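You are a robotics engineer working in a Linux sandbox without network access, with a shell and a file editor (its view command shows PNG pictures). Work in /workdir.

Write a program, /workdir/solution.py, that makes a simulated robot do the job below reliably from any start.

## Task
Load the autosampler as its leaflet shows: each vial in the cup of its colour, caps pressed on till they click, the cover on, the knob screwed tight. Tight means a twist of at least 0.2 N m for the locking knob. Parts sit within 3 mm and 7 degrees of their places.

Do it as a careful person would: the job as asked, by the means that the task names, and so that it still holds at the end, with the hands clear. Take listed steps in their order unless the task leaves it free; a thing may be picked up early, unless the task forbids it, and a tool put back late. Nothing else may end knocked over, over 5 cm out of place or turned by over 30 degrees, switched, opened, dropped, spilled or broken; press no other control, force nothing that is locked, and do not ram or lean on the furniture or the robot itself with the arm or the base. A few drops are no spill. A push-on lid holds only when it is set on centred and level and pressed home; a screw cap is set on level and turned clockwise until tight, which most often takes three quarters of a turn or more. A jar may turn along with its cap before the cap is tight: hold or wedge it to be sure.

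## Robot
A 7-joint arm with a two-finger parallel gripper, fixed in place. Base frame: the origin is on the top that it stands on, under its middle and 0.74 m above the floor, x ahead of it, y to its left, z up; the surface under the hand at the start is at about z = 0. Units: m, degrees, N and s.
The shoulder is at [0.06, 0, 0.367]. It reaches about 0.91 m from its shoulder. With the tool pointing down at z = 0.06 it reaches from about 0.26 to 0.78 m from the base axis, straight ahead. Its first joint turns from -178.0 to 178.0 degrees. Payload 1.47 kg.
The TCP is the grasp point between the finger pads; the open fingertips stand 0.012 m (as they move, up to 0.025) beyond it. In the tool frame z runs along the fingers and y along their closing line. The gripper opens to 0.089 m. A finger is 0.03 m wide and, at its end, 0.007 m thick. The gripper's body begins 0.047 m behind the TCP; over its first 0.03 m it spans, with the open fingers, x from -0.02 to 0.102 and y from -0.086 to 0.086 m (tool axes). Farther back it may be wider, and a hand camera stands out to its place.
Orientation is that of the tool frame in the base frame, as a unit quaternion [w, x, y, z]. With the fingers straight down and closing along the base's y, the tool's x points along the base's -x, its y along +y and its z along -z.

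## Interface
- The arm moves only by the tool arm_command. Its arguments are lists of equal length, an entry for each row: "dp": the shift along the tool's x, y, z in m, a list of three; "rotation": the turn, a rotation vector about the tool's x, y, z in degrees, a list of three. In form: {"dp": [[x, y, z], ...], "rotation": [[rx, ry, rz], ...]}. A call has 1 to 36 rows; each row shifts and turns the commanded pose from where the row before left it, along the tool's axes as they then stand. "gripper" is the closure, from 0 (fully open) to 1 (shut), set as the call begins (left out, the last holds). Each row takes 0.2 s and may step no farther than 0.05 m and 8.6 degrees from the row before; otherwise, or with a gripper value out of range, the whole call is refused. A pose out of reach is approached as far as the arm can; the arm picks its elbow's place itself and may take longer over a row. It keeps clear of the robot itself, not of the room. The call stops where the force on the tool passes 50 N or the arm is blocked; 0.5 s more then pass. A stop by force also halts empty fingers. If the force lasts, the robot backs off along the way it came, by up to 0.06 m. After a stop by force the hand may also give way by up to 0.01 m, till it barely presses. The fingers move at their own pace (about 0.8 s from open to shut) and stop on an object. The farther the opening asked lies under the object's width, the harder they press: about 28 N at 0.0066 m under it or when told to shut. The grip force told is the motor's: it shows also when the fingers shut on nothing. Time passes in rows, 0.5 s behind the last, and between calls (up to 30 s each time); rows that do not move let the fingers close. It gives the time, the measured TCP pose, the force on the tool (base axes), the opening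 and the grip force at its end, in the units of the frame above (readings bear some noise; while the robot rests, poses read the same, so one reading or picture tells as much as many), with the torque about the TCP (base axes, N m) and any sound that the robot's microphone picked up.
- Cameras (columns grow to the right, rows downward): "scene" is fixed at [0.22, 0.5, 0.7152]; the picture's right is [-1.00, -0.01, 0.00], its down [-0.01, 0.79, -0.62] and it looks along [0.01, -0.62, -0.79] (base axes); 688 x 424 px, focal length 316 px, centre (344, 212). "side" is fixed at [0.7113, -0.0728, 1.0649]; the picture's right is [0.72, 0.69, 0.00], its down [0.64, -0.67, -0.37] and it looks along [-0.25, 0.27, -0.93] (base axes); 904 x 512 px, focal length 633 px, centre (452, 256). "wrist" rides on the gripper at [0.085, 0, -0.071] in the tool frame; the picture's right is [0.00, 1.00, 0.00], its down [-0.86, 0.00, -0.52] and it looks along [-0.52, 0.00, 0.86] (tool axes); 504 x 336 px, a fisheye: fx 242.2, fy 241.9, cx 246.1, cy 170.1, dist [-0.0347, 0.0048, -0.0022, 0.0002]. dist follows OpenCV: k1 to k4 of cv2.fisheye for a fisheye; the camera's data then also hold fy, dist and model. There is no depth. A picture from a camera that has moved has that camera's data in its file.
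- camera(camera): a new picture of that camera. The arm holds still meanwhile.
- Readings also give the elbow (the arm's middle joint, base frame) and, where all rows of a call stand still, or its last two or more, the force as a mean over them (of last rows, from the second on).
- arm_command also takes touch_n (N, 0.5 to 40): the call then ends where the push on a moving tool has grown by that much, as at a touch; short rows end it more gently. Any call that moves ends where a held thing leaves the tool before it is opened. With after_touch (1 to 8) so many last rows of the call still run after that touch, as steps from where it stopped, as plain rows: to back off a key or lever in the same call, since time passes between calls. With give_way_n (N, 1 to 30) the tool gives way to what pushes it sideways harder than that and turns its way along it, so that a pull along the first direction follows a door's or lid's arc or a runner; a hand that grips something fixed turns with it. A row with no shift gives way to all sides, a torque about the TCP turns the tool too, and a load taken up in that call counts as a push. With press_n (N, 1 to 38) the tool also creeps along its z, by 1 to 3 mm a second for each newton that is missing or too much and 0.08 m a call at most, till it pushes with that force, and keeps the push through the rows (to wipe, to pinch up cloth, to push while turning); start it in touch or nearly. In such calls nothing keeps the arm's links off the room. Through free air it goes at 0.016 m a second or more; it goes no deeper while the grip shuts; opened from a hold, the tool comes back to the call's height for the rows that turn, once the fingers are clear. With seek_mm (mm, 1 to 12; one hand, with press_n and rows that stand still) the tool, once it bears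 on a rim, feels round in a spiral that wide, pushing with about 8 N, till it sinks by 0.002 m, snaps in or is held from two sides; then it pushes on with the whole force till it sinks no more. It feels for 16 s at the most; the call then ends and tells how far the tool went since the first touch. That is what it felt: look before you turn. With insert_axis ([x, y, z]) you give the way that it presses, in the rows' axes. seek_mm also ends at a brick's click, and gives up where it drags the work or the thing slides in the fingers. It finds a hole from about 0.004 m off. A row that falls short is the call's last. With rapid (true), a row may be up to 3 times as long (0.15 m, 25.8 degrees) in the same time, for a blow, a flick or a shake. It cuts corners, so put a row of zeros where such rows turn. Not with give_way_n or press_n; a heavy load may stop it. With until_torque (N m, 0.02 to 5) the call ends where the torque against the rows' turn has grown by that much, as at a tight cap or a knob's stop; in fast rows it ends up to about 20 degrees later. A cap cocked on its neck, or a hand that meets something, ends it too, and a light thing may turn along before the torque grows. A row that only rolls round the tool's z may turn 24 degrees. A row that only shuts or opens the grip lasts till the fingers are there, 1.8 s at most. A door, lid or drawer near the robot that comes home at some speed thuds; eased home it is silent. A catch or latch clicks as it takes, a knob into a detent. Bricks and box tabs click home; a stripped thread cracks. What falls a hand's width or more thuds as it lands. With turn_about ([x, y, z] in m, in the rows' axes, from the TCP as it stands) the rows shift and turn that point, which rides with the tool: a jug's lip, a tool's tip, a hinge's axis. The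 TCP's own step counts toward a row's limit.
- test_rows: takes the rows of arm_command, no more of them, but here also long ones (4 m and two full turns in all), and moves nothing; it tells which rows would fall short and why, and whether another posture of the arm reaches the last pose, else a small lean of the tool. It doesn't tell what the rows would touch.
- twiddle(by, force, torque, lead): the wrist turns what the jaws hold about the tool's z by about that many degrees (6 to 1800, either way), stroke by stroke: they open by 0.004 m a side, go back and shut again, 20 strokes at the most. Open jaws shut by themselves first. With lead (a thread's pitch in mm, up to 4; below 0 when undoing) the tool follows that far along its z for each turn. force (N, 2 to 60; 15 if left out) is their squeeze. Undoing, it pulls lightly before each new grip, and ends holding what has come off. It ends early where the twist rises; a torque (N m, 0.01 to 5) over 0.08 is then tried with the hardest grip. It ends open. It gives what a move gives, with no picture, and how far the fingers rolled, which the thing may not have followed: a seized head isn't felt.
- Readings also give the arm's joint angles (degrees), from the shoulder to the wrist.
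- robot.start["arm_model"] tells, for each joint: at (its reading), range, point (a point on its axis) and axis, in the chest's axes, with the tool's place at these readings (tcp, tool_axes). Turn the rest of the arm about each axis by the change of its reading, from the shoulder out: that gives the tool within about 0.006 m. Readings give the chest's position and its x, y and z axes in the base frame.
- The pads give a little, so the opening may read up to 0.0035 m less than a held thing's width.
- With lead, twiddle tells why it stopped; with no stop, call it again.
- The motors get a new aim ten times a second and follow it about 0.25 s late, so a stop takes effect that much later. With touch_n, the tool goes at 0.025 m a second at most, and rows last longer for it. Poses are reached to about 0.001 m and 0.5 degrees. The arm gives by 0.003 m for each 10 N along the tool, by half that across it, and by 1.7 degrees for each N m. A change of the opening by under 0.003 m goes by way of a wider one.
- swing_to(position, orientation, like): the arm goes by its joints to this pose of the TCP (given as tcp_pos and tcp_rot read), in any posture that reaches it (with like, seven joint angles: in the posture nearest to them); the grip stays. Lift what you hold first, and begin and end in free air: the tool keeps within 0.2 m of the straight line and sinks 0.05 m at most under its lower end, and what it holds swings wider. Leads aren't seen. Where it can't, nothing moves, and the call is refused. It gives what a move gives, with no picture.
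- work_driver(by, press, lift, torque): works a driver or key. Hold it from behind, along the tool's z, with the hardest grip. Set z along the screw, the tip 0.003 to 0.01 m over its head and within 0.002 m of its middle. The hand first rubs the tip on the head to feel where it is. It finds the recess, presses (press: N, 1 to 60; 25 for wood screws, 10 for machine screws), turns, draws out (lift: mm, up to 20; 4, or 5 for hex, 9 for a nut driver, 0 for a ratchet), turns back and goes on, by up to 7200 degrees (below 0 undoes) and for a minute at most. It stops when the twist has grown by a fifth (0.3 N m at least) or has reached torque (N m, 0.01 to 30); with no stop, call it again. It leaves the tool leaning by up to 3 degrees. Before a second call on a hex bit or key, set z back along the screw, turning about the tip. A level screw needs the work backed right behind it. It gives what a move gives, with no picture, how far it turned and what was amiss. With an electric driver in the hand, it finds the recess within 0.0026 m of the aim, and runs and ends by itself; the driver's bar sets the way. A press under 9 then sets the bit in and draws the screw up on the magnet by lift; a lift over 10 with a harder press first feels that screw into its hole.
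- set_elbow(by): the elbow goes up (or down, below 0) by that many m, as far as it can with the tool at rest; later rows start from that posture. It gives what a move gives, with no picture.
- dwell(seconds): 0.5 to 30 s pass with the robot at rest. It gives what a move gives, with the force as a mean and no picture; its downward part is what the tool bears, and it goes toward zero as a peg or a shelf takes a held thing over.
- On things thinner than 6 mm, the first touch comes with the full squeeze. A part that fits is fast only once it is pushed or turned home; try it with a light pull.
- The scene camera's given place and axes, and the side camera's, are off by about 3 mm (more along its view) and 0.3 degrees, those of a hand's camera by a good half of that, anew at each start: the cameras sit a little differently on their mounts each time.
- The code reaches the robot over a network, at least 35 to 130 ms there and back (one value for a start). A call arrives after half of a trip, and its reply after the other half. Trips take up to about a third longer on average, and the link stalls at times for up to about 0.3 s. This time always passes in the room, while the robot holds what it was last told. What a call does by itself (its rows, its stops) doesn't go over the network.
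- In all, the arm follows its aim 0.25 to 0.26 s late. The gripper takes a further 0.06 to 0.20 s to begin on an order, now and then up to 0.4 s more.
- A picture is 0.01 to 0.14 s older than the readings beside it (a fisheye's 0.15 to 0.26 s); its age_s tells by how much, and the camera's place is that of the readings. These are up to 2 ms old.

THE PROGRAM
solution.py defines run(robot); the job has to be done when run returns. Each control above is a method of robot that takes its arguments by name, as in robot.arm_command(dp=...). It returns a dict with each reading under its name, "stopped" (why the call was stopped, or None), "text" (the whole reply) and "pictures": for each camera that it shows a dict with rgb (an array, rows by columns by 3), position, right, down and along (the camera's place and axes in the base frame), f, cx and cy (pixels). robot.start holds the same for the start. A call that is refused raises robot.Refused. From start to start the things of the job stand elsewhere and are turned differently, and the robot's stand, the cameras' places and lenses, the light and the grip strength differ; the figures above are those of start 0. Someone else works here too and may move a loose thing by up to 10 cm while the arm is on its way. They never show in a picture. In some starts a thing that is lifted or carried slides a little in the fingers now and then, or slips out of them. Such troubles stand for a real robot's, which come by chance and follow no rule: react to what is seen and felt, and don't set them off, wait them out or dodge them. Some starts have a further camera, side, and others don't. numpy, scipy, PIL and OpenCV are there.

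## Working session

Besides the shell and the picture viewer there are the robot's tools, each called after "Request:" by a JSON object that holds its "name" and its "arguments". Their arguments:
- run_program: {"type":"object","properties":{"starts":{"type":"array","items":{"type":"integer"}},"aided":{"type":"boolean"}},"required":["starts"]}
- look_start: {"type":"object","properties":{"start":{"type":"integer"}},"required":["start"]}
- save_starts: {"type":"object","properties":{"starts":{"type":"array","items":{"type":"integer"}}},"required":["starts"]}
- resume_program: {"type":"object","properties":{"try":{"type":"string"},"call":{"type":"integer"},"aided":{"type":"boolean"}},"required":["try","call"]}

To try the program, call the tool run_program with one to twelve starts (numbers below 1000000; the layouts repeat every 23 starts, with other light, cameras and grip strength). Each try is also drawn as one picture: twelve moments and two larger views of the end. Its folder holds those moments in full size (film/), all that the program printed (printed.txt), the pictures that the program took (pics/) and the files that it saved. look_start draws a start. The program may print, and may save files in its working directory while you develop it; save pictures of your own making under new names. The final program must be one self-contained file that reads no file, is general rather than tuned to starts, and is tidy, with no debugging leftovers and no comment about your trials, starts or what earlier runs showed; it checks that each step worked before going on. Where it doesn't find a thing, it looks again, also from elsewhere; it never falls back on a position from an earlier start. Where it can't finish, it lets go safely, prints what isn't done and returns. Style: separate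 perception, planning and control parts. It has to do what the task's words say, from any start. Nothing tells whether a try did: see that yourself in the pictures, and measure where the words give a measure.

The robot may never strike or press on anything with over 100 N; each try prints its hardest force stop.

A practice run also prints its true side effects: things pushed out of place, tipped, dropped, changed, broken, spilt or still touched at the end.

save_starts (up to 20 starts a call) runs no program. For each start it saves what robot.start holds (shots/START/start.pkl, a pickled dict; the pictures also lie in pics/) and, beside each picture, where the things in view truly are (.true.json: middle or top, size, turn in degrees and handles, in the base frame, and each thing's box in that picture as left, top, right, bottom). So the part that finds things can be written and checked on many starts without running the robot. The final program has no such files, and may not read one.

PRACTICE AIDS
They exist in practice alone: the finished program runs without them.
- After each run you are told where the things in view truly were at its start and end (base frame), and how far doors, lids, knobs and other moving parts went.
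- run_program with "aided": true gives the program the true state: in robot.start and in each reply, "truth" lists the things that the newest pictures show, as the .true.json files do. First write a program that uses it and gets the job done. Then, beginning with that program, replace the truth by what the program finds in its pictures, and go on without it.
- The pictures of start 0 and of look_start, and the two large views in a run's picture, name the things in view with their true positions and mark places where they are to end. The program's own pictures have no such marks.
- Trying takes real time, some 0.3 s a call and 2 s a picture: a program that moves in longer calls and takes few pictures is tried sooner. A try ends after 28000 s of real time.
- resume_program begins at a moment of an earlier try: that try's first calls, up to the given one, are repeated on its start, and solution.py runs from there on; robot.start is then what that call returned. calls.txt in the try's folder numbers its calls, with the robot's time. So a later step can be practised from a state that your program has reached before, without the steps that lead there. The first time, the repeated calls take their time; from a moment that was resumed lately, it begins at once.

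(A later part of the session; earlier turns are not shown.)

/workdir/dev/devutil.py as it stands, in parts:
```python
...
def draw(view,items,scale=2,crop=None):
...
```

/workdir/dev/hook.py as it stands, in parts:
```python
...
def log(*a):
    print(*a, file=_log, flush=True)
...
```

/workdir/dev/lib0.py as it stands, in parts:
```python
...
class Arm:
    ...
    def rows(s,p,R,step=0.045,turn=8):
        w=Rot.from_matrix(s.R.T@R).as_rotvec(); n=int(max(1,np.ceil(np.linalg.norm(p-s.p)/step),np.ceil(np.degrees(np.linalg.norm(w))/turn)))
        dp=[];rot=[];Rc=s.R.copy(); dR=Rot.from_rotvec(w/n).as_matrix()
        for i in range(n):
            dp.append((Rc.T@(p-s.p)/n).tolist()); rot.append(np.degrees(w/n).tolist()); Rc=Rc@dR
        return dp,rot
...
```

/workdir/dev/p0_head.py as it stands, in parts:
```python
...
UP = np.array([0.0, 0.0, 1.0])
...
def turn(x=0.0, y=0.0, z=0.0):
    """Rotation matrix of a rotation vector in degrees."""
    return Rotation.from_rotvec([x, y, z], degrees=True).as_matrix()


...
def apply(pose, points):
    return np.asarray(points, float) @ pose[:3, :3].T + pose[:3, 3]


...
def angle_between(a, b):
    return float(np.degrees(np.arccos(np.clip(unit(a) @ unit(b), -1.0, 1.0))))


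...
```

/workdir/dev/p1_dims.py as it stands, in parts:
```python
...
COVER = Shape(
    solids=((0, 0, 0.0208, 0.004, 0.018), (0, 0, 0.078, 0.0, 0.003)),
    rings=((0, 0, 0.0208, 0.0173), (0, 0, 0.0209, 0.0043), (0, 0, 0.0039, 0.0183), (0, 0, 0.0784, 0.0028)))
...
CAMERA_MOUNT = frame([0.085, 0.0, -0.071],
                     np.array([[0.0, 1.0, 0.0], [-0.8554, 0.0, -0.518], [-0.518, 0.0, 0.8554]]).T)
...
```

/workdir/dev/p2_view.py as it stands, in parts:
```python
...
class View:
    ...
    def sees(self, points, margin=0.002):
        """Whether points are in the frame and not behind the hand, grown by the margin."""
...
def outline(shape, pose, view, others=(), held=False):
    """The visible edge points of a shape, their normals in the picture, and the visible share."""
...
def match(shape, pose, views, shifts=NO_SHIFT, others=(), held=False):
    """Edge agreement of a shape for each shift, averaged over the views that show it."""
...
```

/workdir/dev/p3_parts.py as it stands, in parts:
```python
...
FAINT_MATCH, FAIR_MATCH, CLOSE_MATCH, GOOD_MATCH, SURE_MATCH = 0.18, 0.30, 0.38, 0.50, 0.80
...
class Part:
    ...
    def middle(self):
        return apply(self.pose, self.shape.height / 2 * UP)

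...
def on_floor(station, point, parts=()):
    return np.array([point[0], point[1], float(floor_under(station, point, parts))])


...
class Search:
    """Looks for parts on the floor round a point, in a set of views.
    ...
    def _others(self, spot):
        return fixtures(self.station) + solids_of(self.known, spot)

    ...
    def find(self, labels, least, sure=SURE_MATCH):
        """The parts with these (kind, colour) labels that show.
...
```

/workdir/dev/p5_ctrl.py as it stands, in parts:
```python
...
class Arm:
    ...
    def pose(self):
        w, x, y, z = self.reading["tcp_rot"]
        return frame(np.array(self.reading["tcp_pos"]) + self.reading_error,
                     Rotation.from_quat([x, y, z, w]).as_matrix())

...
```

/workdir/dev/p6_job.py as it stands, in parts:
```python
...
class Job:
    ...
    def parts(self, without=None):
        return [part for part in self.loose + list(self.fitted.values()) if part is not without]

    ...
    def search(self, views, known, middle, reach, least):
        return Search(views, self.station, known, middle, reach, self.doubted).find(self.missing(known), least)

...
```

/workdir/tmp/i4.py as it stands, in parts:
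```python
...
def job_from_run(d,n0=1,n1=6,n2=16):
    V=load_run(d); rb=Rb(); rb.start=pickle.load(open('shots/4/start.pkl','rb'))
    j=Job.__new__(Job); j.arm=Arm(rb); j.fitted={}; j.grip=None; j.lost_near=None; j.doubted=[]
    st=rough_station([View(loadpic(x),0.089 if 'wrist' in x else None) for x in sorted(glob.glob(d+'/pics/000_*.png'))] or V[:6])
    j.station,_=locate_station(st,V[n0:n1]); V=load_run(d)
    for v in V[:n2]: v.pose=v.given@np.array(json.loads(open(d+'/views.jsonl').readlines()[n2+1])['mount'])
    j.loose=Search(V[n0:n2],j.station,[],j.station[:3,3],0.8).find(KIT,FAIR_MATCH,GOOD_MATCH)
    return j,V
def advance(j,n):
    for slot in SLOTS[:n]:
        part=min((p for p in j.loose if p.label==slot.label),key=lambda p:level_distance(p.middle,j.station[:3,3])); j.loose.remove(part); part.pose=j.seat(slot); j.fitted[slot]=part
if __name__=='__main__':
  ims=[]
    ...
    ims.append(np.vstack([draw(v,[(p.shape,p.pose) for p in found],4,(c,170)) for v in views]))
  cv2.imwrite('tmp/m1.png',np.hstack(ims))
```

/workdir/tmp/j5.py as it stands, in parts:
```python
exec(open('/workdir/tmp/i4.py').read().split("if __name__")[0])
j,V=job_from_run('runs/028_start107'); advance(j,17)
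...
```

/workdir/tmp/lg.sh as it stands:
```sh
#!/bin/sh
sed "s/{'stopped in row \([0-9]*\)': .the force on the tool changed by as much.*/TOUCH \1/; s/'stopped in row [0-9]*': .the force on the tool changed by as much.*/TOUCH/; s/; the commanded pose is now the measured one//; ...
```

Request:
{"name": "run_program", "arguments": {"starts": [200,100,103,47,105,107], "aided": true}}

```text
start 200: the program ran to its end; ended at 1495 s after 590 calls; force stops 0; side effects: none; picture: runs/030_start200/film.png
truly, at the start (base frame, m): vial carousel middle [0.735, 0.243, 0.039], turned -132.0 degrees; blank vial middle [0.446, 0.192, 0.032], turned 62.0 degrees; standard vial middle [0.459, 0.356, 0.026], turned 111.0 degrees; autosampler vial middle [0.659, 0.33, 0.032], turned 79.0 degrees; autosampler vial middle [0.388, 0.306, 0.026], turned 177.0 degrees; autosampler vial middle [0.509, 0.448, 0.026], turned -141.0 degrees; autosampler vial middle [0.635, 0.298, 0.032], turned 141.0 degrees; autosampler vial middle [0.466, 0.41, 0.026], turned -43.0 degrees; standard vial middle [0.622, 0.505, 0.026], turned 41.0 degrees; carousel cover middle [0.463, -0.032, 0.015], turned -135.0 degrees; snap cap middle [0.311, -0.171, 0.006], turned -11.0 degrees; snap cap middle [0.531, 0.291, 0.012], turned 54.0 degrees; snap cap middle [0.413, 0.266, 0.006], turned 44.0 degrees; snap cap middle [0.302, 0.088, 0.012], turned 7.0 degrees; snap cap middle [0.269, -0.031, 0.012], turned 41.0 degrees; snap cap middle [0.496, 0.22, 0.012], turned 150.0 degrees
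truly, at the end (base frame, m): vial carousel middle [0.584, 0.124, 0.081], turned -134.0 degrees; blank vial middle [0.54, 0.165, 0.082], turned 47.0 degrees; standard vial middle [0.524, 0.123, 0.082], turned 88.0 degrees; autosampler vial middle [0.542, 0.082, 0.083], turned 58.0 degrees; autosampler vial middle [0.585, 0.064, 0.082], turned 106.0 degrees; autosampler vial middle [0.626, 0.082, 0.082], turned -179.0 degrees; autosampler vial middle [0.643, 0.125, 0.082], turned 129.0 degrees; autosampler vial middle [0.625, 0.168, 0.082], turned -72.0 degrees; standard vial middle [0.582, 0.184, 0.082], turned 59.0 degrees; carousel cover middle [0.534, 0.029, 0.071], turned -159.0 degrees; snap cap middle [0.54, 0.165, 0.106], turned 89.0 degrees; snap cap middle [0.524, 0.123, 0.106], turned 55.0 degrees; snap cap middle [0.585, 0.064, 0.106], turned 94.0 degrees; snap cap middle [0.626, 0.082, 0.106], turned -105.0 degrees; snap cap middle [0.625, 0.168, 0.106], turned 42.0 degrees; snap cap middle [0.543, 0.083, 0.107], turned 67.0 degrees
white cap at cup 1: it slipped out of the fingers
white cap at cup 1: the fingers did not close on it
white cap at cup 1: it slipped out of the fingers
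blue cap at cup 5: it has slid in the fingers
blue cap at cup 5: it is not where it was
blue cap at cup 5: it is not where it was
cover: it slipped out of the fingers
cover: it is not where it was
cover: it is not where it was
cover: the fingers cannot get at it
cover: it is not where it was
cover: it is not where it was
cover: it is not where it was
cover: the fingers cannot get at it
cover: it is not where it was
cover: it is not where it was
Stopped, as it keeps going wrong. Not done: cover, orange knob

start 100: the program ran to its end; ended at 1436 s after 521 calls; force stops 0; side effects: none; picture: runs/030_start100/film.png
truly, at the start (base frame, m): vial carousel middle [0.746, 0.18, 0.039], turned -135.0 degrees; blank vial middle [0.802, 0.301, 0.032], turned -105.0 degrees; standard vial middle [0.656, 0.248, 0.032], turned 166.0 degrees; autosampler vial middle [0.633, 0.292, 0.032], turned -31.0 degrees; autosampler vial middle [0.615, 0.345, 0.032], turned 108.0 degrees; autosampler vial middle [0.287, 0.148, 0.026], turned 115.0 degrees; autosampler vial middle [0.336, 0.189, 0.026], turned -129.0 degrees; autosampler vial middle [0.555, 0.245, 0.032], turned 139.0 degrees; standard vial middle [0.481, 0.206, 0.032], turned -105.0 degrees; carousel cover middle [0.463, -0.103, 0.015], turned -135.0 degrees; snap cap middle [0.217, 0.136, 0.006], turned -12.0 degrees; snap cap middle [0.476, 0.358, 0.006], turned -110.0 degrees; snap cap middle [0.303, -0.104, 0.012], turned -9.0 degrees; snap cap middle [0.456, 0.167, 0.012], turned 63.0 degrees; snap cap middle [0.388, 0.22, 0.006], turned -87.0 degrees; snap cap middle [0.316, 0.089, 0.006], turned 113.0 degrees
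truly, at the end (base frame, m): vial carousel middle [0.584, 0.053, 0.081], turned -135.0 degrees; blank vial middle [0.542, 0.096, 0.082], turned -127.0 degrees; standard vial middle [0.584, 0.113, 0.082], turned -162.0 degrees; autosampler vial middle [0.541, 0.012, 0.082], turned -58.0 degrees; autosampler vial middle [0.584, -0.006, 0.082], turned 47.0 degrees; autosampler vial middle [0.627, 0.011, 0.082], turned 85.0 degrees; autosampler vial middle [0.644, 0.053, 0.082], turned -152.0 degrees; autosampler vial middle [0.627, 0.096, 0.082], turned 117.0 degrees; standard vial middle [0.524, 0.053, 0.082], turned -136.0 degrees; carousel cover middle [0.583, 0.054, 0.123], turned -135.0 degrees; snap cap middle [0.542, 0.096, 0.106], turned 78.0 degrees; snap cap middle [0.524, 0.053, 0.106], turned -156.0 degrees; snap cap middle [0.644, 0.053, 0.106], turned 5.0 degrees; snap cap middle [0.541, 0.012, 0.106], turned 125.0 degrees; snap cap middle [0.584, -0.006, 0.106], turned -125.0 degrees; snap cap middle [0.627, 0.011, 0.106], turned 158.0 degrees
white cap at cup 1: it slipped out of the fingers
white cap at cup 1: it slipped out of the fingers
cover: it slipped out of the fingers
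cover: it slipped out of the fingers
cover: it is not where it was
cover: it is not where it was
cover: it slipped out of the fingers
The autosampler is loaded.

start 103: the program ran to its end; ended at 1732 s after 548 calls; force stops 0; side effects: none; picture: runs/030_start103/film.png
truly, at the start (base frame, m): vial carousel middle [0.746, 0.18, 0.039], turned -135.0 degrees; blank vial middle [0.513, 0.211, 0.032], turned 68.0 degrees; standard vial middle [0.594, 0.266, 0.032], turned -29.0 degrees; autosampler vial middle [0.635, 0.246, 0.032], turned 102.0 degrees; autosampler vial middle [0.538, 0.379, 0.026], turned -46.0 degrees; autosampler vial middle [0.558, 0.436, 0.026], turned 71.0 degrees; autosampler vial middle [0.455, 0.329, 0.026], turned 179.0 degrees; autosampler vial middle [0.547, 0.23, 0.032], turned -134.0 degrees; standard vial middle [0.443, 0.248, 0.026], turned 169.0 degrees; carousel cover middle [0.463, -0.103, 0.015], turned -135.0 degrees; snap cap middle [0.494, 0.151, 0.012], turned 119.0 degrees; snap cap middle [0.385, 0.111, 0.012], turned -39.0 degrees; snap cap middle [0.433, 0.076, 0.012], turned 120.0 degrees; snap cap middle [0.337, 0.147, 0.006], turned 104.0 degrees; snap cap middle [0.535, 0.177, 0.012], turned -133.0 degrees; snap cap middle [0.233, -0.228, 0.006], turned 180.0 degrees
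truly, at the end (base frame, m): vial carousel middle [0.584, 0.053, 0.081], turned -136.0 degrees; blank vial middle [0.542, 0.095, 0.082], turned 62.0 degrees; standard vial middle [0.524, 0.054, 0.082], turned -53.0 degrees; autosampler vial middle [0.54, 0.011, 0.082], turned 85.0 degrees; autosampler vial middle [0.583, -0.007, 0.082], turned -118.0 degrees; autosampler vial middle [0.626, 0.01, 0.082], turned 33.0 degrees; autosampler vial middle [0.643, 0.052, 0.082], turned 136.0 degrees; autosampler vial middle [0.627, 0.095, 0.082], turned -149.0 degrees; standard vial middle [0.585, 0.113, 0.082], turned -169.0 degrees; carousel cover middle [0.438, -0.086, 0.015], turned -135.0 degrees; snap cap middle [0.533, 0.142, 0.012], turned 42.0 degrees; snap cap middle [0.385, 0.111, 0.012], turned -39.0 degrees; snap cap middle [0.433, 0.076, 0.012], turned 120.0 degrees; snap cap middle [0.508, 0.313, 0.006], turned 111.0 degrees; snap cap middle [0.535, 0.177, 0.012], turned -133.0 degrees; snap cap middle [0.233, -0.228, 0.006], turned 180.0 degrees
green vial at cup 4: it does not go on
white cap at cup 1: it slipped out of the fingers
white cap at cup 1: the fingers cannot get at it
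white cap at cup 1: the fingers cannot get at it
white cap at cup 1: the fingers cannot get at it
white cap at cup 1: the fingers cannot get at it
white cap at cup 1: the fingers cannot get at it
white cap at cup 1: the fingers cannot get at it
white cap at cup 1: the fingers cannot get at it
white cap at cup 1: the fingers cannot get at it
white cap at cup 1: it is not where it was
Stopped, as it keeps going wrong. Not done: white cap at cup 1, red cap at cup 2, blue cap at cup 3, blue cap at cup 4, blue cap at cup 5, blue cap at cup 6, blue cap at cup 7, red cap at cup 8, cover, orange knob

start 47: the program ran to its end; ended at 1324 s after 519 calls; force stops 0; side effects: none; picture: runs/030_start47/film.png
truly, at the start (base frame, m): vial carousel middle [0.655, -0.4, 0.039], turned 180.0 degrees; blank vial middle [0.771, -0.328, 0.032], turned -113.0 degrees; standard vial middle [0.517, -0.09, 0.026], turned 89.0 degrees; autosampler vial middle [0.713, -0.202, 0.032], turned -90.0 degrees; autosampler vial middle [0.427, -0.119, 0.026], turned 128.0 degrees; autosampler vial middle [0.669, -0.116, 0.026], turned 106.0 degrees; autosampler vial middle [0.66, -0.291, 0.032], turned -130.0 degrees; autosampler vial middle [0.76, -0.157, 0.026], turned -27.0 degrees; standard vial middle [0.475, -0.118, 0.026], turned 24.0 degrees; carousel cover middle [0.255, -0.4, 0.015], turned -180.0 degrees; snap cap middle [0.159, -0.103, 0.006], turned -90.0 degrees; snap cap middle [0.521, -0.224, 0.012], turned 34.0 degrees; snap cap middle [0.058, -0.215, 0.006], turned -114.0 degrees; snap cap middle [0.363, -0.142, 0.006], turned -31.0 degrees; snap cap middle [0.414, -0.238, 0.012], turned -111.0 degrees; snap cap middle [0.427, -0.055, 0.006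], turned -132.0 degrees
truly, at the end (base frame, m): vial carousel middle [0.45, -0.375, 0.081], turned 179.0 degrees; blank vial middle [0.451, -0.315, 0.082], turned -123.0 degrees; standard vial middle [0.493, -0.333, 0.082], turned 80.0 degrees; autosampler vial middle [0.39, -0.374, 0.082], turned -113.0 degrees; autosampler vial middle [0.407, -0.417, 0.082], turned 59.0 degrees; autosampler vial middle [0.449, -0.435, 0.082], turned 60.0 degrees; autosampler vial middle [0.492, -0.418, 0.082], turned -161.0 degrees; autosampler vial middle [0.51, -0.376, 0.082], turned -49.0 degrees; standard vial middle [0.408, -0.332, 0.082], turned -12.0 degrees; carousel cover middle [0.451, -0.375, 0.123], turned 177.0 degrees; snap cap middle [0.451, -0.315, 0.106], turned 135.0 degrees; snap cap middle [0.408, -0.332, 0.106], turned 3.0 degrees; snap cap middle [0.51, -0.376, 0.106], turned -53.0 degrees; snap cap middle [0.407, -0.417, 0.106], turned -70.0 degrees; snap cap middle [0.39, -0.374, 0.106], turned -118.0 degrees; snap cap middle [0.449, -0.435, 0.106], turned -172.0 degrees
brown vial at cup 2: it does not go on
white cap at cup 1: it slipped out of the fingers
white cap at cup 1: it slipped out of the fingers
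cover: it slipped out of the fingers
cover: it slipped out of the fingers
cover: it slipped out of the fingers
The autosampler is loaded.

start 105: the program ran to its end; ended at 1463 s after 549 calls; force stops 0; side effects: none; picture: runs/030_start105/film.png
truly, at the start (base frame, m): vial carousel middle [0.746, 0.251, 0.039], turned -135.0 degrees; blank vial middle [0.42, 0.47, 0.026], turned -169.0 degrees; standard vial middle [0.494, 0.25, 0.032], turned 130.0 degrees; autosampler vial middle [0.783, 0.37, 0.032], turned 178.0 degrees; autosampler vial middle [0.448, 0.199, 0.032], turned 6.0 degrees; autosampler vial middle [0.379, 0.158, 0.032], turned -137.0 degrees; autosampler vial middle [0.438, 0.365, 0.026], turned 10.0 degrees; autosampler vial middle [0.732, 0.389, 0.032], turned 138.0 degrees; standard vial middle [0.536, 0.464, 0.026], turned -73.0 degrees; carousel cover middle [0.463, -0.032, 0.015], turned -135.0 degrees; snap cap middle [0.263, 0.038, 0.012], turned -120.0 degrees; snap cap middle [0.556, 0.27, 0.012], turned -18.0 degrees; snap cap middle [0.514, 0.292, 0.012], turned 83.0 degrees; snap cap middle [0.279, -0.154, 0.006], turned 81.0 degrees; snap cap middle [0.183, 0.218, 0.006], turned 132.0 degrees; snap cap middle [0.255, 0.236, 0.006], turned -99.0 degrees
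truly, at the end (base frame, m): vial carousel middle [0.584, 0.124, 0.081], turned -133.0 degrees; blank vial middle [0.54, 0.165, 0.082], turned 148.0 degrees; standard vial middle [0.523, 0.122, 0.082], turned 125.0 degrees; autosampler vial middle [0.542, 0.08, 0.082], turned 172.0 degrees; autosampler vial middle [0.585, 0.064, 0.082], turned -53.0 degrees; autosampler vial middle [0.628, 0.083, 0.082], turned -158.0 degrees; autosampler vial middle [0.644, 0.126, 0.082], turned -10.0 degrees; autosampler vial middle [0.625, 0.168, 0.082], turned 133.0 degrees; standard vial middle [0.582, 0.184, 0.082], turned -64.0 degrees; carousel cover middle [0.583, 0.124, 0.123], turned -86.0 degrees; snap cap middle [0.54, 0.165, 0.106], turned -143.0 degrees; snap cap middle [0.523, 0.122, 0.106], turned 38.0 degrees; snap cap middle [0.542, 0.08, 0.106], turned 115.0 degrees; snap cap middle [0.625, 0.168, 0.106], turned 136.0 degrees; snap cap middle [0.644, 0.126, 0.106], turned 96.0 degrees; snap cap middle [0.628, 0.083, 0.106], turned -142.0 degrees
white cap at cup 1: it slipped out of the fingers
white cap at cup 1: it is not where it was
white cap at cup 1: it slipped out of the fingers
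cover: it slipped out of the fingers
cover: it slipped out of the fingers
cover: it slipped out of the fingers
cover: the fingers cannot get at it
The autosampler is loaded.

start 107: the program ran to its end; ended at 1792 s after 744 calls; force stops 0; side effects: none; picture: runs/030_start107/film.png
truly, at the start (base frame, m): vial carousel middle [0.705, -0.25, 0.039], turned 180.0 degrees; blank vial middle [0.577, -0.113, 0.032], turned -167.0 degrees; standard vial middle [0.609, -0.052, 0.032], turned 176.0 degrees; autosampler vial middle [0.517, -0.093, 0.032], turned 141.0 degrees; autosampler vial middle [0.6, 0.018, 0.026], turned 125.0 degrees; autosampler vial middle [0.429, -0.082, 0.032], turned -34.0 degrees; autosampler vial middle [0.779, -0.066, 0.032], turned 89.0 degrees; autosampler vial middle [0.719, 0.011, 0.026], turned -132.0 degrees; standard vial middle [0.812, -0.222, 0.032], turned 17.0 degrees; carousel cover middle [0.305, -0.25, 0.015], turned 180.0 degrees; snap cap middle [0.368, 0.086, 0.006], turned -75.0 degrees; snap cap middle [0.107, -0.157, 0.006], turned 79.0 degrees; snap cap middle [0.679, -0.065, 0.012], turned -60.0 degrees; snap cap middle [0.264, -0.136, 0.012], turned -105.0 degrees; snap cap middle [0.308, 0.031, 0.006], turned 153.0 degrees; snap cap middle [0.05, -0.187, 0.006], turned 20.0 degrees
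truly, at the end (base frame, m): vial carousel middle [0.501, -0.225, 0.081], turned -179.0 degrees; blank vial middle [0.499, -0.165, 0.082], turned -120.0 degrees; standard vial middle [0.458, -0.183, 0.082], turned 162.0 degrees; autosampler vial middle [0.44, -0.226, 0.082], turned 89.0 degrees; autosampler vial middle [0.458, -0.268, 0.082], turned 136.0 degrees; autosampler vial middle [0.502, -0.285, 0.082], turned -55.0 degrees; autosampler vial middle [0.544, -0.267, 0.082], turned 76.0 degrees; autosampler vial middle [0.561, -0.224, 0.082], turned -153.0 degrees; standard vial middle [0.542, -0.181, 0.082], turned 41.0 degrees; carousel cover middle [0.5, -0.224, 0.123], turned -46.0 degrees; snap cap middle [0.499, -0.165, 0.106], turned 107.0 degrees; snap cap middle [0.542, -0.181, 0.106], turned 139.0 degrees; snap cap middle [0.458, -0.268, 0.106], turned -85.0 degrees; snap cap middle [0.502, -0.285, 0.106], turned -113.0 degrees; snap cap middle [0.544, -0.267, 0.106], turned 131.0 degrees; snap cap middle [0.561, -0.224, 0.106], turned 98.0 degrees
white cap at cup 1: it slipped out of the fingers
white cap at cup 1: it slipped out of the fingers
white cap at cup 1: it has slid in the fingers
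cover: it slipped out of the fingers
cover: it slipped out of the fingers
cover: it cannot be brought into a good grip
cover: it slipped out of the fingers
cover: it slipped out of the fingers
The autosampler is loaded.
```

```bash
cd /workdir; sh tmp/lg.sh runs/030_start103 220 | grep -B16 -A6 "TROUBLE it does not go on"; echo; sh tmp/lg.sh runs/030_start47 220 | grep -B16 -A6 "TROUBLE it does not go on"; echo; sh tmp/lg.sh runs/030_start200 200 | grep -A200 "INJECT DROP cover" | grep -v "^ #[0-9]* [0-9.]* " | cut -c1-150 | head -70
```

```text
 #101 picture 35 rerr [-0.3 0.8 0. ] pose-aim [-0. 0.2 0.1]
hover green vial was [537.7 379.5 0. ] d [-0.3 -0.4 0. ] rot [0. 0. 0.] score 0.74
 #102 252.3 n7 -> [536.7 379.7 94.6] r-1 t0.0 F [-0.1 -0. 0.2] g39.3/0 q3=16 
 #103 255.6 n13 {'touch_n': 4.0} -> [537.3 379.2 50.3] r-1 t0.0 F [-0.2 0.2 -0.2] g39.3/0 q3=15 
 #104 256.8 n1 {'gripper': 1.0} -> [537.3 379.2 50.4] r-1 t0.0 F [-0.1 -0. 0.4] g22.2/24 q3=15 
 #105 picture 36 rerr [-0.1 0.4 0.1] pose-aim [ 0.2 -0.4 0.3]
picked green vial was [537.3 379.1 0. ] d [ 0.3 -0.3 -0. ] rot [ -0. 0. -142.4] score 0.77
 #106 264.4 n33 -> [584.4 -7.6 134.2] r-36 t0.1 F [ 0.3 0.1 -0.3] g21.5/24 q3=0 
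 #107 picture 37 rerr [-0.2 0.4 -0. ] pose-aim [-0. -0.1 -0.2]
held green vial was [ 0. -0.1 50.5] d [-0.4 0.2 3.1] rot [0. 0. 0.] score 0.74
 before 0.42
 #108 265.9 n3 -> [584.4 -6.6 130.6] r-37 t0.1 F [-0.1 0.5 -0. ] g21.5/24 q3=0 
 #109 267.2 n13 {'touch_n': 3.0} -> [584.1 -6.5 127.4] r-37 t0.1 F [0.1 0.2 0.1] g21.5/24 q3=0 TOUCH 3
 #110 269.9 n12 {'touch_n': 6.0} -> [585.3 -6.1 109.8] r-37 t0.1 F [-0.1 -0.4 1.1] g21.5/23 q3=0 TOUCH 10
 #111 287.1 n3 {'press_n': 8.0, 'seek_mm': 4.0} -> [579.6 -7.5 109.8] r-35 t0.7 F [-0.9 0.5 7.6] g21.5/24 q3=0 {'the tool went since the first touch': [-0.0056, -0.0014, 0.0001]}
 #112 289.0 n6 -> [579.8 -7.3 123.1] r-36 t-0.5 F [ 5.8 4.9 -2.4] g21.5/24 q3=0 
TROUBLE it does not go on
SLOT green vial at cup 4
 #113 294.8 n25 -> [423.3 7.4 83.9] r-2 t-0.9 F [ 0.4 0.1 -0.3] g21.5/24 q3=2 
 #114 298.4 n18 {'touch_n': 2.0} -> [426.2 11.5 59.9] r-2 t-0.1 F [-0.7 -0.9 0.8] g21.5/24 q3=1 TOUCH 15
 #115 299.5 n1 {'gripper': 0.637} -> [427.1 11.3 60. ] r-2 t-0.1 F [-0.1 -0.5 -0.1] g32.8/0 q3=1 
 #116 301.9 n9 -> [427.5 11.4 105.3] r-2 t-0.1 F [0.3 0.1 0.3] g32.8/0 q3=3 
 #117 303.0 n1 {'gripper': 0.558} -> [427.5 11.4 105.2] r-2 t-0.1 F [-0.1 0.1 -0.2] g39.7/0 q3=3 

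 #85 picture 29 rerr [-0.1 0.5 -0.2] pose-aim [ 0. -0. 0.]
hover brown vial was [ 474.7 -117.6 0. ] d [-0.1 -0.1 0. ] rot [0. 0. 0.] score 0.77
 #86 221.2 n7 -> [ 475.2 -118. 95.1] r1 t0.0 F [ 0.2 -0.1 0.2] g39.4/0 q3=-10 
 #87 224.4 n13 {'touch_n': 4.0} -> [ 475.4 -118.3 50.3] r1 t0.0 F [-0.2 0.2 0.2] g39.4/0 q3=-7 
 #88 225.6 n1 {'gripper': 1.0} -> [ 475.4 -118.3 50.4] r1 t0.0 F [-0.4 -0.2 -0. ] g21.8/27 q3=-7 
 #89 picture 30 rerr [-0.5 0.6 -0.2] pose-aim [-0.2 -0.1 0.2]
picked brown vial was [ 474.7 -117.7 0. ] d [-0.1 -0.4 -0. ] rot [ 0. -0. 165.1] score 0.71
 #90 231.6 n26 -> [ 406.8 -332.4 133.9] r-9 t0.2 F [-0.2 -0. -0.2] g21.6/28 q3=-22 
 #91 picture 31 rerr [-0.4 0.5 0. ] pose-aim [-0.1 0.1 0.1]
held brown vial was [-0.6 -0. 50.4] d [-0.2 0.2 2.4] rot [ 0. -0.3 -0. ] score 0.67
 before 0.39
 #92 233.1 n3 -> [ 407.2 -333. 130.6] r-9 t0.2 F [-0.1 -0. -0.3] g21.6/27 q3=-22 
 #93 235.7 n13 {'touch_n': 3.0} -> [ 407.5 -333.4 109.4] r-8 t0.2 F [-0.8 -0.2 0. ] g21.6/28 q3=-21 TOUCH 10
 #94 236.8 n5 {'touch_n': 6.0} -> [ 407.5 -333.4 109.4] r-8 t0.1 F [-0.5 0.4 1. ] g21.6/28 q3=-21 TOUCH 3
 #95 254.0 n3 {'press_n': 8.0, 'seek_mm': 4.0} -> [ 405.7 -333.6 109.4] r-6 t0.8 F [-0.3 0.9 7.6] g21.6/28 q3=-20 {'the tool went since the first touch': [-0.0019, -0.0001, -0.0002]}
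 #96 255.8 n6 -> [ 406.1 -332.3 125. ] r-8 t-0.1 F [ 2.4 -1.7 -0.9] g21.6/28 q3=-21 
TROUBLE it does not go on
SLOT brown vial at cup 2
 #97 261.0 n22 -> [ 348.7 -213.4 82.1] r7 t-0.5 F [ 0.4 -0.2 -0.2] g21.6/28 q3=-16 
 #98 264.3 n17 {'touch_n': 2.0} -> [ 350.7 -214.5 59.7] r7 t0.1 F [0.6 1. 1.7] g21.6/28 q3=-11 TOUCH 14
 #99 265.3 n1 {'gripper': 0.637} -> [ 350.7 -214.4 59.6] r6 t0.1 F [-0.1 0. 0. ] g32.5/0 q3=-11 
 #100 267.7 n9 -> [ 349.7 -214.4 104. ] r7 t0.1 F [-0.2 -0. 0.3] g32.5/0 q3=-19 
 #101 268.8 n1 {'gripper': 0.558} -> [ 349.7 -214.4 103.9] r7 t0.1 F [-0.3 0. -0. ] g39.5/0 q3=-19 

INJECT DROP cover [121. 25. 204.]
TROUBLE it slipped out of the fingers
SLOT cover
 #507 picture 136 rerr [-0.4 0.4 -0.1] pose-aim [-0.3 -0. -0.3]
 #510 picture 137 rerr [-0.8 0.6 -0.3] pose-aim [-0.5 -0.3 -0.5]
 #512 picture 138 rerr [-0.2 0.6 -0.1] pose-aim [0.7 0.2 0. ]
near [('cover', 0.61, 0.0, array([0.6239, 0.2659, 0.0659]))]
 #515 picture 139 rerr [-0.1 0.2 0. ] pose-aim [ 0.1 -0.3 0.3]
TROUBLE it is not where it was
SLOT cover
 #517 picture 140 rerr [-0.1 0.3 -0.1] pose-aim [ 0.1 -0.2 -0.3]
 #519 picture 141 rerr [-0.5 0.4 -0.1] pose-aim [-0.6 0.3 0.1]
 #521 picture 142 rerr [-0.4 0.4 0. ] pose-aim [ 0. -0.1 0.5]
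near [('cover', 0.93, 0.0, array([0.5092, 0.0152, 0.0661]))]
 #524 picture 143 rerr [ 0.1 0.7 -0.1] pose-aim [0.4 0.5 0.1]
TROUBLE it is not where it was
SLOT cover
 #526 picture 144 rerr [-0.3 0.4 -0.3] pose-aim [-0.1 -0.5 -0.5]
 #528 picture 145 rerr [-0.4 0.2 -0.2] pose-aim [-0. -0.4 0.2]
 #530 picture 146 rerr [-0.3 0.6 -0.1] pose-aim [-0.3 0.4 -0.1]
near [('cover', 0.81, 0.0, array([ 0.6288, -0.2545, 0.0646]))]
TROUBLE the fingers cannot get at it
SLOT cover
 #533 picture 147 rerr [-0.2 0.4 -0.3] pose-aim [ 0.4 -0.1 0.3]
 #535 picture 148 rerr [-0.2 0.3 0.2] pose-aim [-0. 0.2 0. ]
 #537 picture 149 rerr [-0. 0.3 -0. ] pose-aim [ 0.4 -0.3 0.3]
near [('cover', 0.64, 0.0, array([0.7145, 0.1734, 0.0461]))]
 #541 picture 150 rerr [-0.4 0.4 0.1] pose-aim [-0.3 -0.2 -0.2]
TROUBLE it is not where it was
SLOT cover
 #543 picture 151 rerr [-0.4 0.4 -0.2] pose-aim [-0.5 0.3 -0.3]
 #545 picture 152 rerr [ 0.1 0.2 -0.4] pose-aim [ 1.1 -0. -0.3]
 #547 picture 153 rerr [-0.2 0.4 -0.4] pose-aim [-0.3 0. 0.3]
near [('cover', 0.51, 0.0, array([0.5484, 0.0327, 0.0746]))]
 #550 picture 154 rerr [-0.1 0.3 -0.1] pose-aim [ 0. -0.2 0.3]
TROUBLE it is not where it was
SLOT cover
 #553 picture 155 rerr [-0.4 0.6 -0.5] pose-aim [-0.3 0.3 -0.3]
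 #555 picture 156 rerr [-0.3 0.2 -0.1] pose-aim [ 0.2 -0.3 0.3]
 #557 picture 157 rerr [-0.1 0.7 0.4] pose-aim [0.4 0.5 0.3]
near [('cover', 0.57, 0.0, array([0.5172, 0.2221, 0.0406]))]
 #560 picture 158 rerr [-0.3 0.3 -0.2] pose-aim [-0.3 -0.4 -0.5]
TROUBLE it is not where it was
SLOT cover
 #562 picture 159 rerr [-0.7 0.4 -0.2] pose-aim [-0.5 0.1 0. ]
 #564 picture 160 rerr [-0.3 0.1 -0. ] pose-aim [-0.1 -0.2 0.1]
 #566 picture 161 rerr [-0.3 0.6 -0.3] pose-aim [ 0.2 0.4 -0. ]
near [('cover', 0.72, 0.0, array([0.6649, 0.0095, 0.077 ]))]
TROUBLE the fingers cannot get at it
SLOT cover
 #568 picture 162 rerr [-0.4 0.1 -0. ] pose-aim [ 0. -0.3 0.2]
 #570 picture 163 rerr [-0.1 0.6 -0.1] pose-aim [ 0.5 0.4 -0.1]
 #572 picture 164 rerr [-0.4 0.5 -0.1] pose-aim [-0.2 -0.1 -0. ]
near [('cover', 0.59, 0.0, array([0.4385, 0.1103, 0.0666]))]
 #575 picture 165 rerr [-0. 0.5 -0.1] pose-aim [ 0.3 -0.4 -0.3]
TROUBLE it is not where it was
SLOT cover
 #577 picture 166 rerr [-0.4 0.4 -0.1] pose-aim [-0.4 -0. -0.1]
 #579 picture 167 rerr [-0.6 0.4 -0.2] pose-aim [-0.5 -0.2 -0. ]
 #582 picture 168 rerr [-0.3 0.6 -0.1] pose-aim [0.3 0.5 0.2]
near [('cover', 0.79, 0.0, array([0.6735, 0.1214, 0.0789]))]
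 #589 picture 169 rerr [-0.6 1. 0.1] pose-aim [-0.3 0.1 0.1]
TROUBLE it is not where it was
```

```bash
cd /workdir; cat > tmp/j6.py <<'E'
exec(open('/workdir/tmp/i4.py').read().split("if __name__")[0])
j,V=job_from_run('runs/030_start200'); advance(j,17)
meta=[json.loads(l) for l in open('runs/030_start200/views.jsonl')]
j.loose=[p for p in j.loose if p.kind!='cover']; rows=[]
for pics in ((136,137,138),(140,141,142),(144,145,146)):
    views=[V[k-1] for k in pics]; t=time.time(); near=apply(views[1].tool,CAMERA_MOUNT[:3,3]+0.26*(turn(y=-19.)@UP))
    print([(t['centre'],t['tilt']) for t in meta[pics[0]-1]['truth'] if 'cover' in t['name']])
    s=Search(views,j.station,j.parts(),on_floor(j.station,near),0.24)
    found=s.find([('cover','')]*3,GOOD_MATCH)
    for p in found: print('%.0fs'%(time.time()-t),str(p),round(p.score,2),p.middle,round(angle_between(p.pose[:3,2],UP)),[(round(outline(COVER,p.pose,v,s._others(p.middle))[2],2),round(float(match(COVER,p.pose,[v],others=s._others(p.middle))[0]),2),bool(v.sees(p.middle[None])[0])) for v in views])
    rows.append(np.hstack([draw(v,[(p.shape,p.pose,'%.2f'%p.score) for p in found],1.2) for v in views]))
cv2.imwrite('tmp/m1.png',np.vstack(rows))
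E
OMP_NUM_THREADS=1 python3 tmp/j6.py; python3 - <<'E'
import glob,re
for d in sorted(glob.glob('/workdir/runs/0[23]*/log.txt')):
    s=None; L=open(d).read().split('\n')
    for i,l in enumerate(L):
        if l.startswith('SLOT'): s=l
        if 'seek_mm' in l:
            z=lambda x: float(re.search(r'-> \[(.*?)\]',x).group(1).split()[2])
            print(d[14:27],s[5:],'before %.1f after %.1f'%(z(L[i-1]),z(l)), 'FAIL' if any('does not go on' in x for x in L[i:i+5]) else '',end=' | ')
E
```

```text
[([0.534, 0.029, 0.071], 56)]
21s cover 0.75 [ 0.6246 -0.2583  0.064 ] 43 [(0.0, 0.0, False), (0.0, 0.0, False), (0.0, 0.0, True)]
21s cover 0.68 [ 0.6129 -0.2279  0.0706] 49 [(0.0, 0.0, False), (0.0, 0.0, False), (0.0, 0.0, True)]
21s cover 0.62 [0.6234 0.265  0.0663] 40 [(0.0, 0.0, True), (0.0, 0.0, False), (0.0, 0.0, False)]
[([0.534, 0.029, 0.071], 56)]
22s cover 0.93 [0.5092 0.0152 0.0661] 51 [(0.0, 0.0, True), (0.0, 0.0, False), (0.0, 0.0, False)]
22s cover 0.88 [ 0.4665 -0.0058  0.0642] 46 [(0.0, 0.0, True), (0.0, 0.0, False), (0.0, 0.0, False)]
22s cover 0.68 [0.4298 0.0249 0.0658] 41 [(0.0, 0.0, True), (0.0, 0.0, False), (0.0, 0.0, False)]
[([0.534, 0.029, 0.071], 56)]
30s cover 0.8 [ 0.6285 -0.2539  0.0644] 43 [(0.0, 0.0, False), (0.0, 0.0, False), (0.0, 0.0, True)]
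30s cover 0.76 [0.6271 0.2691 0.0652] 39 [(0.0, 0.0, True), (0.0, 0.0, False), (0.0, 0.0, False)]
30s cover 0.62 [0.5334 0.0296 0.0704] 54 [(0.0, 0.0, True), (0.0, 0.0, True), (0.0, 0.0, True)]
020_start1/lo white vial at cup 1 before 126.1 after 106.0  | 020_start3/lo white vial at cup 1 before 123.8 after 106.2  | 020_start3/lo blue cap at cup 7 before 135.2 after 134.9  | 020_start3/lo blue cap at cup 7 before 135.3 after 135.2  | 020_start3/lo blue cap at cup 7 before 135.0 after 134.5  | 020_start3/lo blue cap at cup 7 before 134.6 after 134.3  | 020_start3/lo blue cap at cup 7 before 135.0 after 134.5  | 020_start3/lo blue cap at cup 7 before 134.5 after 134.3  | 020_start3/lo blue cap at cup 7 before 134.6 after 134.2  | 020_start3/lo blue cap at cup 7 before 134.1 after 133.9  | 020_start3/lo blue cap at cup 7 before 134.6 after 134.1  | 020_start4/lo carousel before 152.6 after 118.9  | 020_start4/lo carousel before 121.0 after 120.5  | 020_start4/lo carousel before 121.8 after 120.8  | 020_start4/lo carousel before 159.8 after 112.8  | 020_start6/lo orange vial at cup 6 before 124.8 after 106.3  | 020_start7/lo red cap at cup 2 before 133.4 after 127.6  | 021_start47/l white vial at cup 1 before 124.2 after 106.3  | 021_start47/l purple vial at cup 5 before 123.0 after 105.4  | 021_start48/l carousel before 110.0 after 109.2  | 021_start48/l brown vial at cup 2 before 123.9 after 106.0  | 021_start48/l yellow vial at cup 3 before 123.4 after 105.6  | 021_start49/l carousel before 157.4 after 110.3  | 021_start49/l yellow vial at cup 3 before 125.7 after 107.3  | 021_start54/l purple vial at cup 5 before 123.7 after 105.8  | 021_start54/l orange vial at cup 6 before 123.3 after 104.7  | 021_start55/l white vial at cup 1 before 124.0 after 106.4  | 021_start55/l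 green vial at cup 4 before 124.9 after 107.4  | 021_start55/l purple vial at cup 5 before 122.9 after 106.0  | 021_start56/l green vial at cup 4 before 123.0 after 105.4  | 021_start58/l brown vial at cup 2 before 122.6 after 105.0  | 021_start58/l white cap at cup 1 before 134.9 after 129.2  | 021_start62/l red cap at cup 8 before 133.8 after 126.4  | 021_start67/l teal vial at cup 7 before 123.6 after 106.2  | 021_start68/l brown vial at cup 2 before 125.6 after 107.3  | 021_start68/l purple vial at cup 5 before 123.6 after 106.1  | 021_start68/l orange vial at cup 6 before 126.6 after 106.6  | 021_start68/l blue cap at cup 3 before 132.8 after 125.9  | 021_start68/l blue cap at cup 6 before 132.5 after 125.8  | 025_start100/ red cap at cup 2 before 134.1 after 126.5  | 025_start100/ blue cap at cup 5 before 134.6 after 126.9  | 025_start101/ white cap at cup 1 before 132.8 after 126.9  | 025_start101/ blue cap at cup 5 before 134.9 after 127.0  | 025_start102/ red cap at cup 2 before 133.1 after 126.7  | 025_start103/ blue cap at cup 3 before 133.4 after 125.5  | 025_start103/ blue cap at cup 4 before 132.1 after 129.4  | 025_start103/ blue cap at cup 5 before 134.3 after 126.5  | 025_start103/ blue cap at cup 6 before 135.1 after 127.5  | 025_start103/ red cap at cup 8 before 134.6 after 133.7  | 025_start103/ red cap at cup 8 before 133.2 after 127.1  | 025_start104/ red cap at cup 2 before 133.1 after 127.0  | 025_start105/ blue cap at cup 3 before 132.9 after 126.8  | 025_start108/ carousel before 153.6 after 106.0  | 025_start108/ yellow vial at cup 3 before 124.6 after 105.7  | 025_start108/ white cap at cup 1 before 134.6 after 126.7  | 025_start108/ red cap at cup 2 before 134.1 after 125.6  | 025_start108/ blue cap at cup 3 before 132.5 after 124.2  | 025_start108/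 blue cap at cup 5 before 134.5 after 126.4  | 025_start109/ white cap at cup 1 before 134.8 after 126.8  | 025_start109/ red cap at cup 2 before 135.0 after 128.4  | 025_start109/ blue cap at cup 5 before 133.6 after 127.9  | 025_start109/ blue cap at cup 6 before 133.9 after 126.9  | 025_start109/ red cap at cup 8 before 133.5 after 126.7  | 025_start110/ carousel before 153.3 after 106.0  | 025_start110/ blue cap at cup 3 before 133.1 after 126.1  | 025_start110/ blue cap at cup 5 before 131.6 after 125.5  | 025_start110/ blue cap at cup 6 before 133.2 after 126.2  | 025_start110/ blue cap at cup 6 before 133.4 after 126.1  | 025_start111/ brown vial at cup 2 before 124.1 after 105.9  | 025_start111/ blue cap at cup 3 before 134.1 after 126.4  | 025_start111/ blue cap at cup 7 before 133.2 after 125.9  | 027_start104/ red cap at cup 8 before 134.6 after 127.8  | 027_start108/ carousel before 169.6 after 169.5  | 027_start109/ brown vial at cup 2 before 123.2 after 105.6  | 027_start109/ purple vial at cup 5 before 123.2 after 105.5  | 028_start100/ brown vial at cup 2 before 123.6 after 106.0  | 028_start100/ teal vial at cup 7 before 123.7 after 106.1  | 028_start101/ carousel before 116.5 after 108.0  | 028_start101/ yellow vial at cup 3 before 124.2 after 106.5  | 028_start101/ teal vial at cup 7 before 124.2 after 106.4  | 028_start108/ carousel before 153.6 after 106.5  | 028_start108/ brown vial at cup 8 before 123.1 after 105.6  | 028_start108/ red cap at cup 2 before 133.8 after 126.1  | 028_start108/ cover before 173.1 after 145.2  | 028_start110/ carousel before 152.1 after 104.7  | 028_start110/ green vial at cup 4 before 123.8 after 106.5  | 028_start110/ cover before 149.0 after 149.0 FAIL | 028_start111/ purple vial at cup 5 before 123.6 after 105.9  | 028_start111/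 orange vial at cup 6 before 122.3 after 105.3  | 028_start48/l brown vial at cup 2 before 123.7 after 106.1  | 030_start100/ carousel before 131.3 after 106.7  | 030_start100/ teal vial at cup 7 before 123.6 after 106.1  | 030_start100/ cover before 172.3 after 143.7  | 030_start103/ green vial at cup 4 before 109.8 after 109.8 FAIL | 030_start103/ purple vial at cup 5 before 123.2 after 105.2  | 030_start105/ carousel before 155.9 after 107.7  | 030_start107/ purple vial at cup 5 before 124.3 after 107.0  | 030_start107/ cover before 176.6 after 148.8  | 030_start200/ red cap at cup 2 before 133.1 after 126.4  | 030_start47/l brown vial at cup 2 before 109.4 after 109.4 FAIL | 
```

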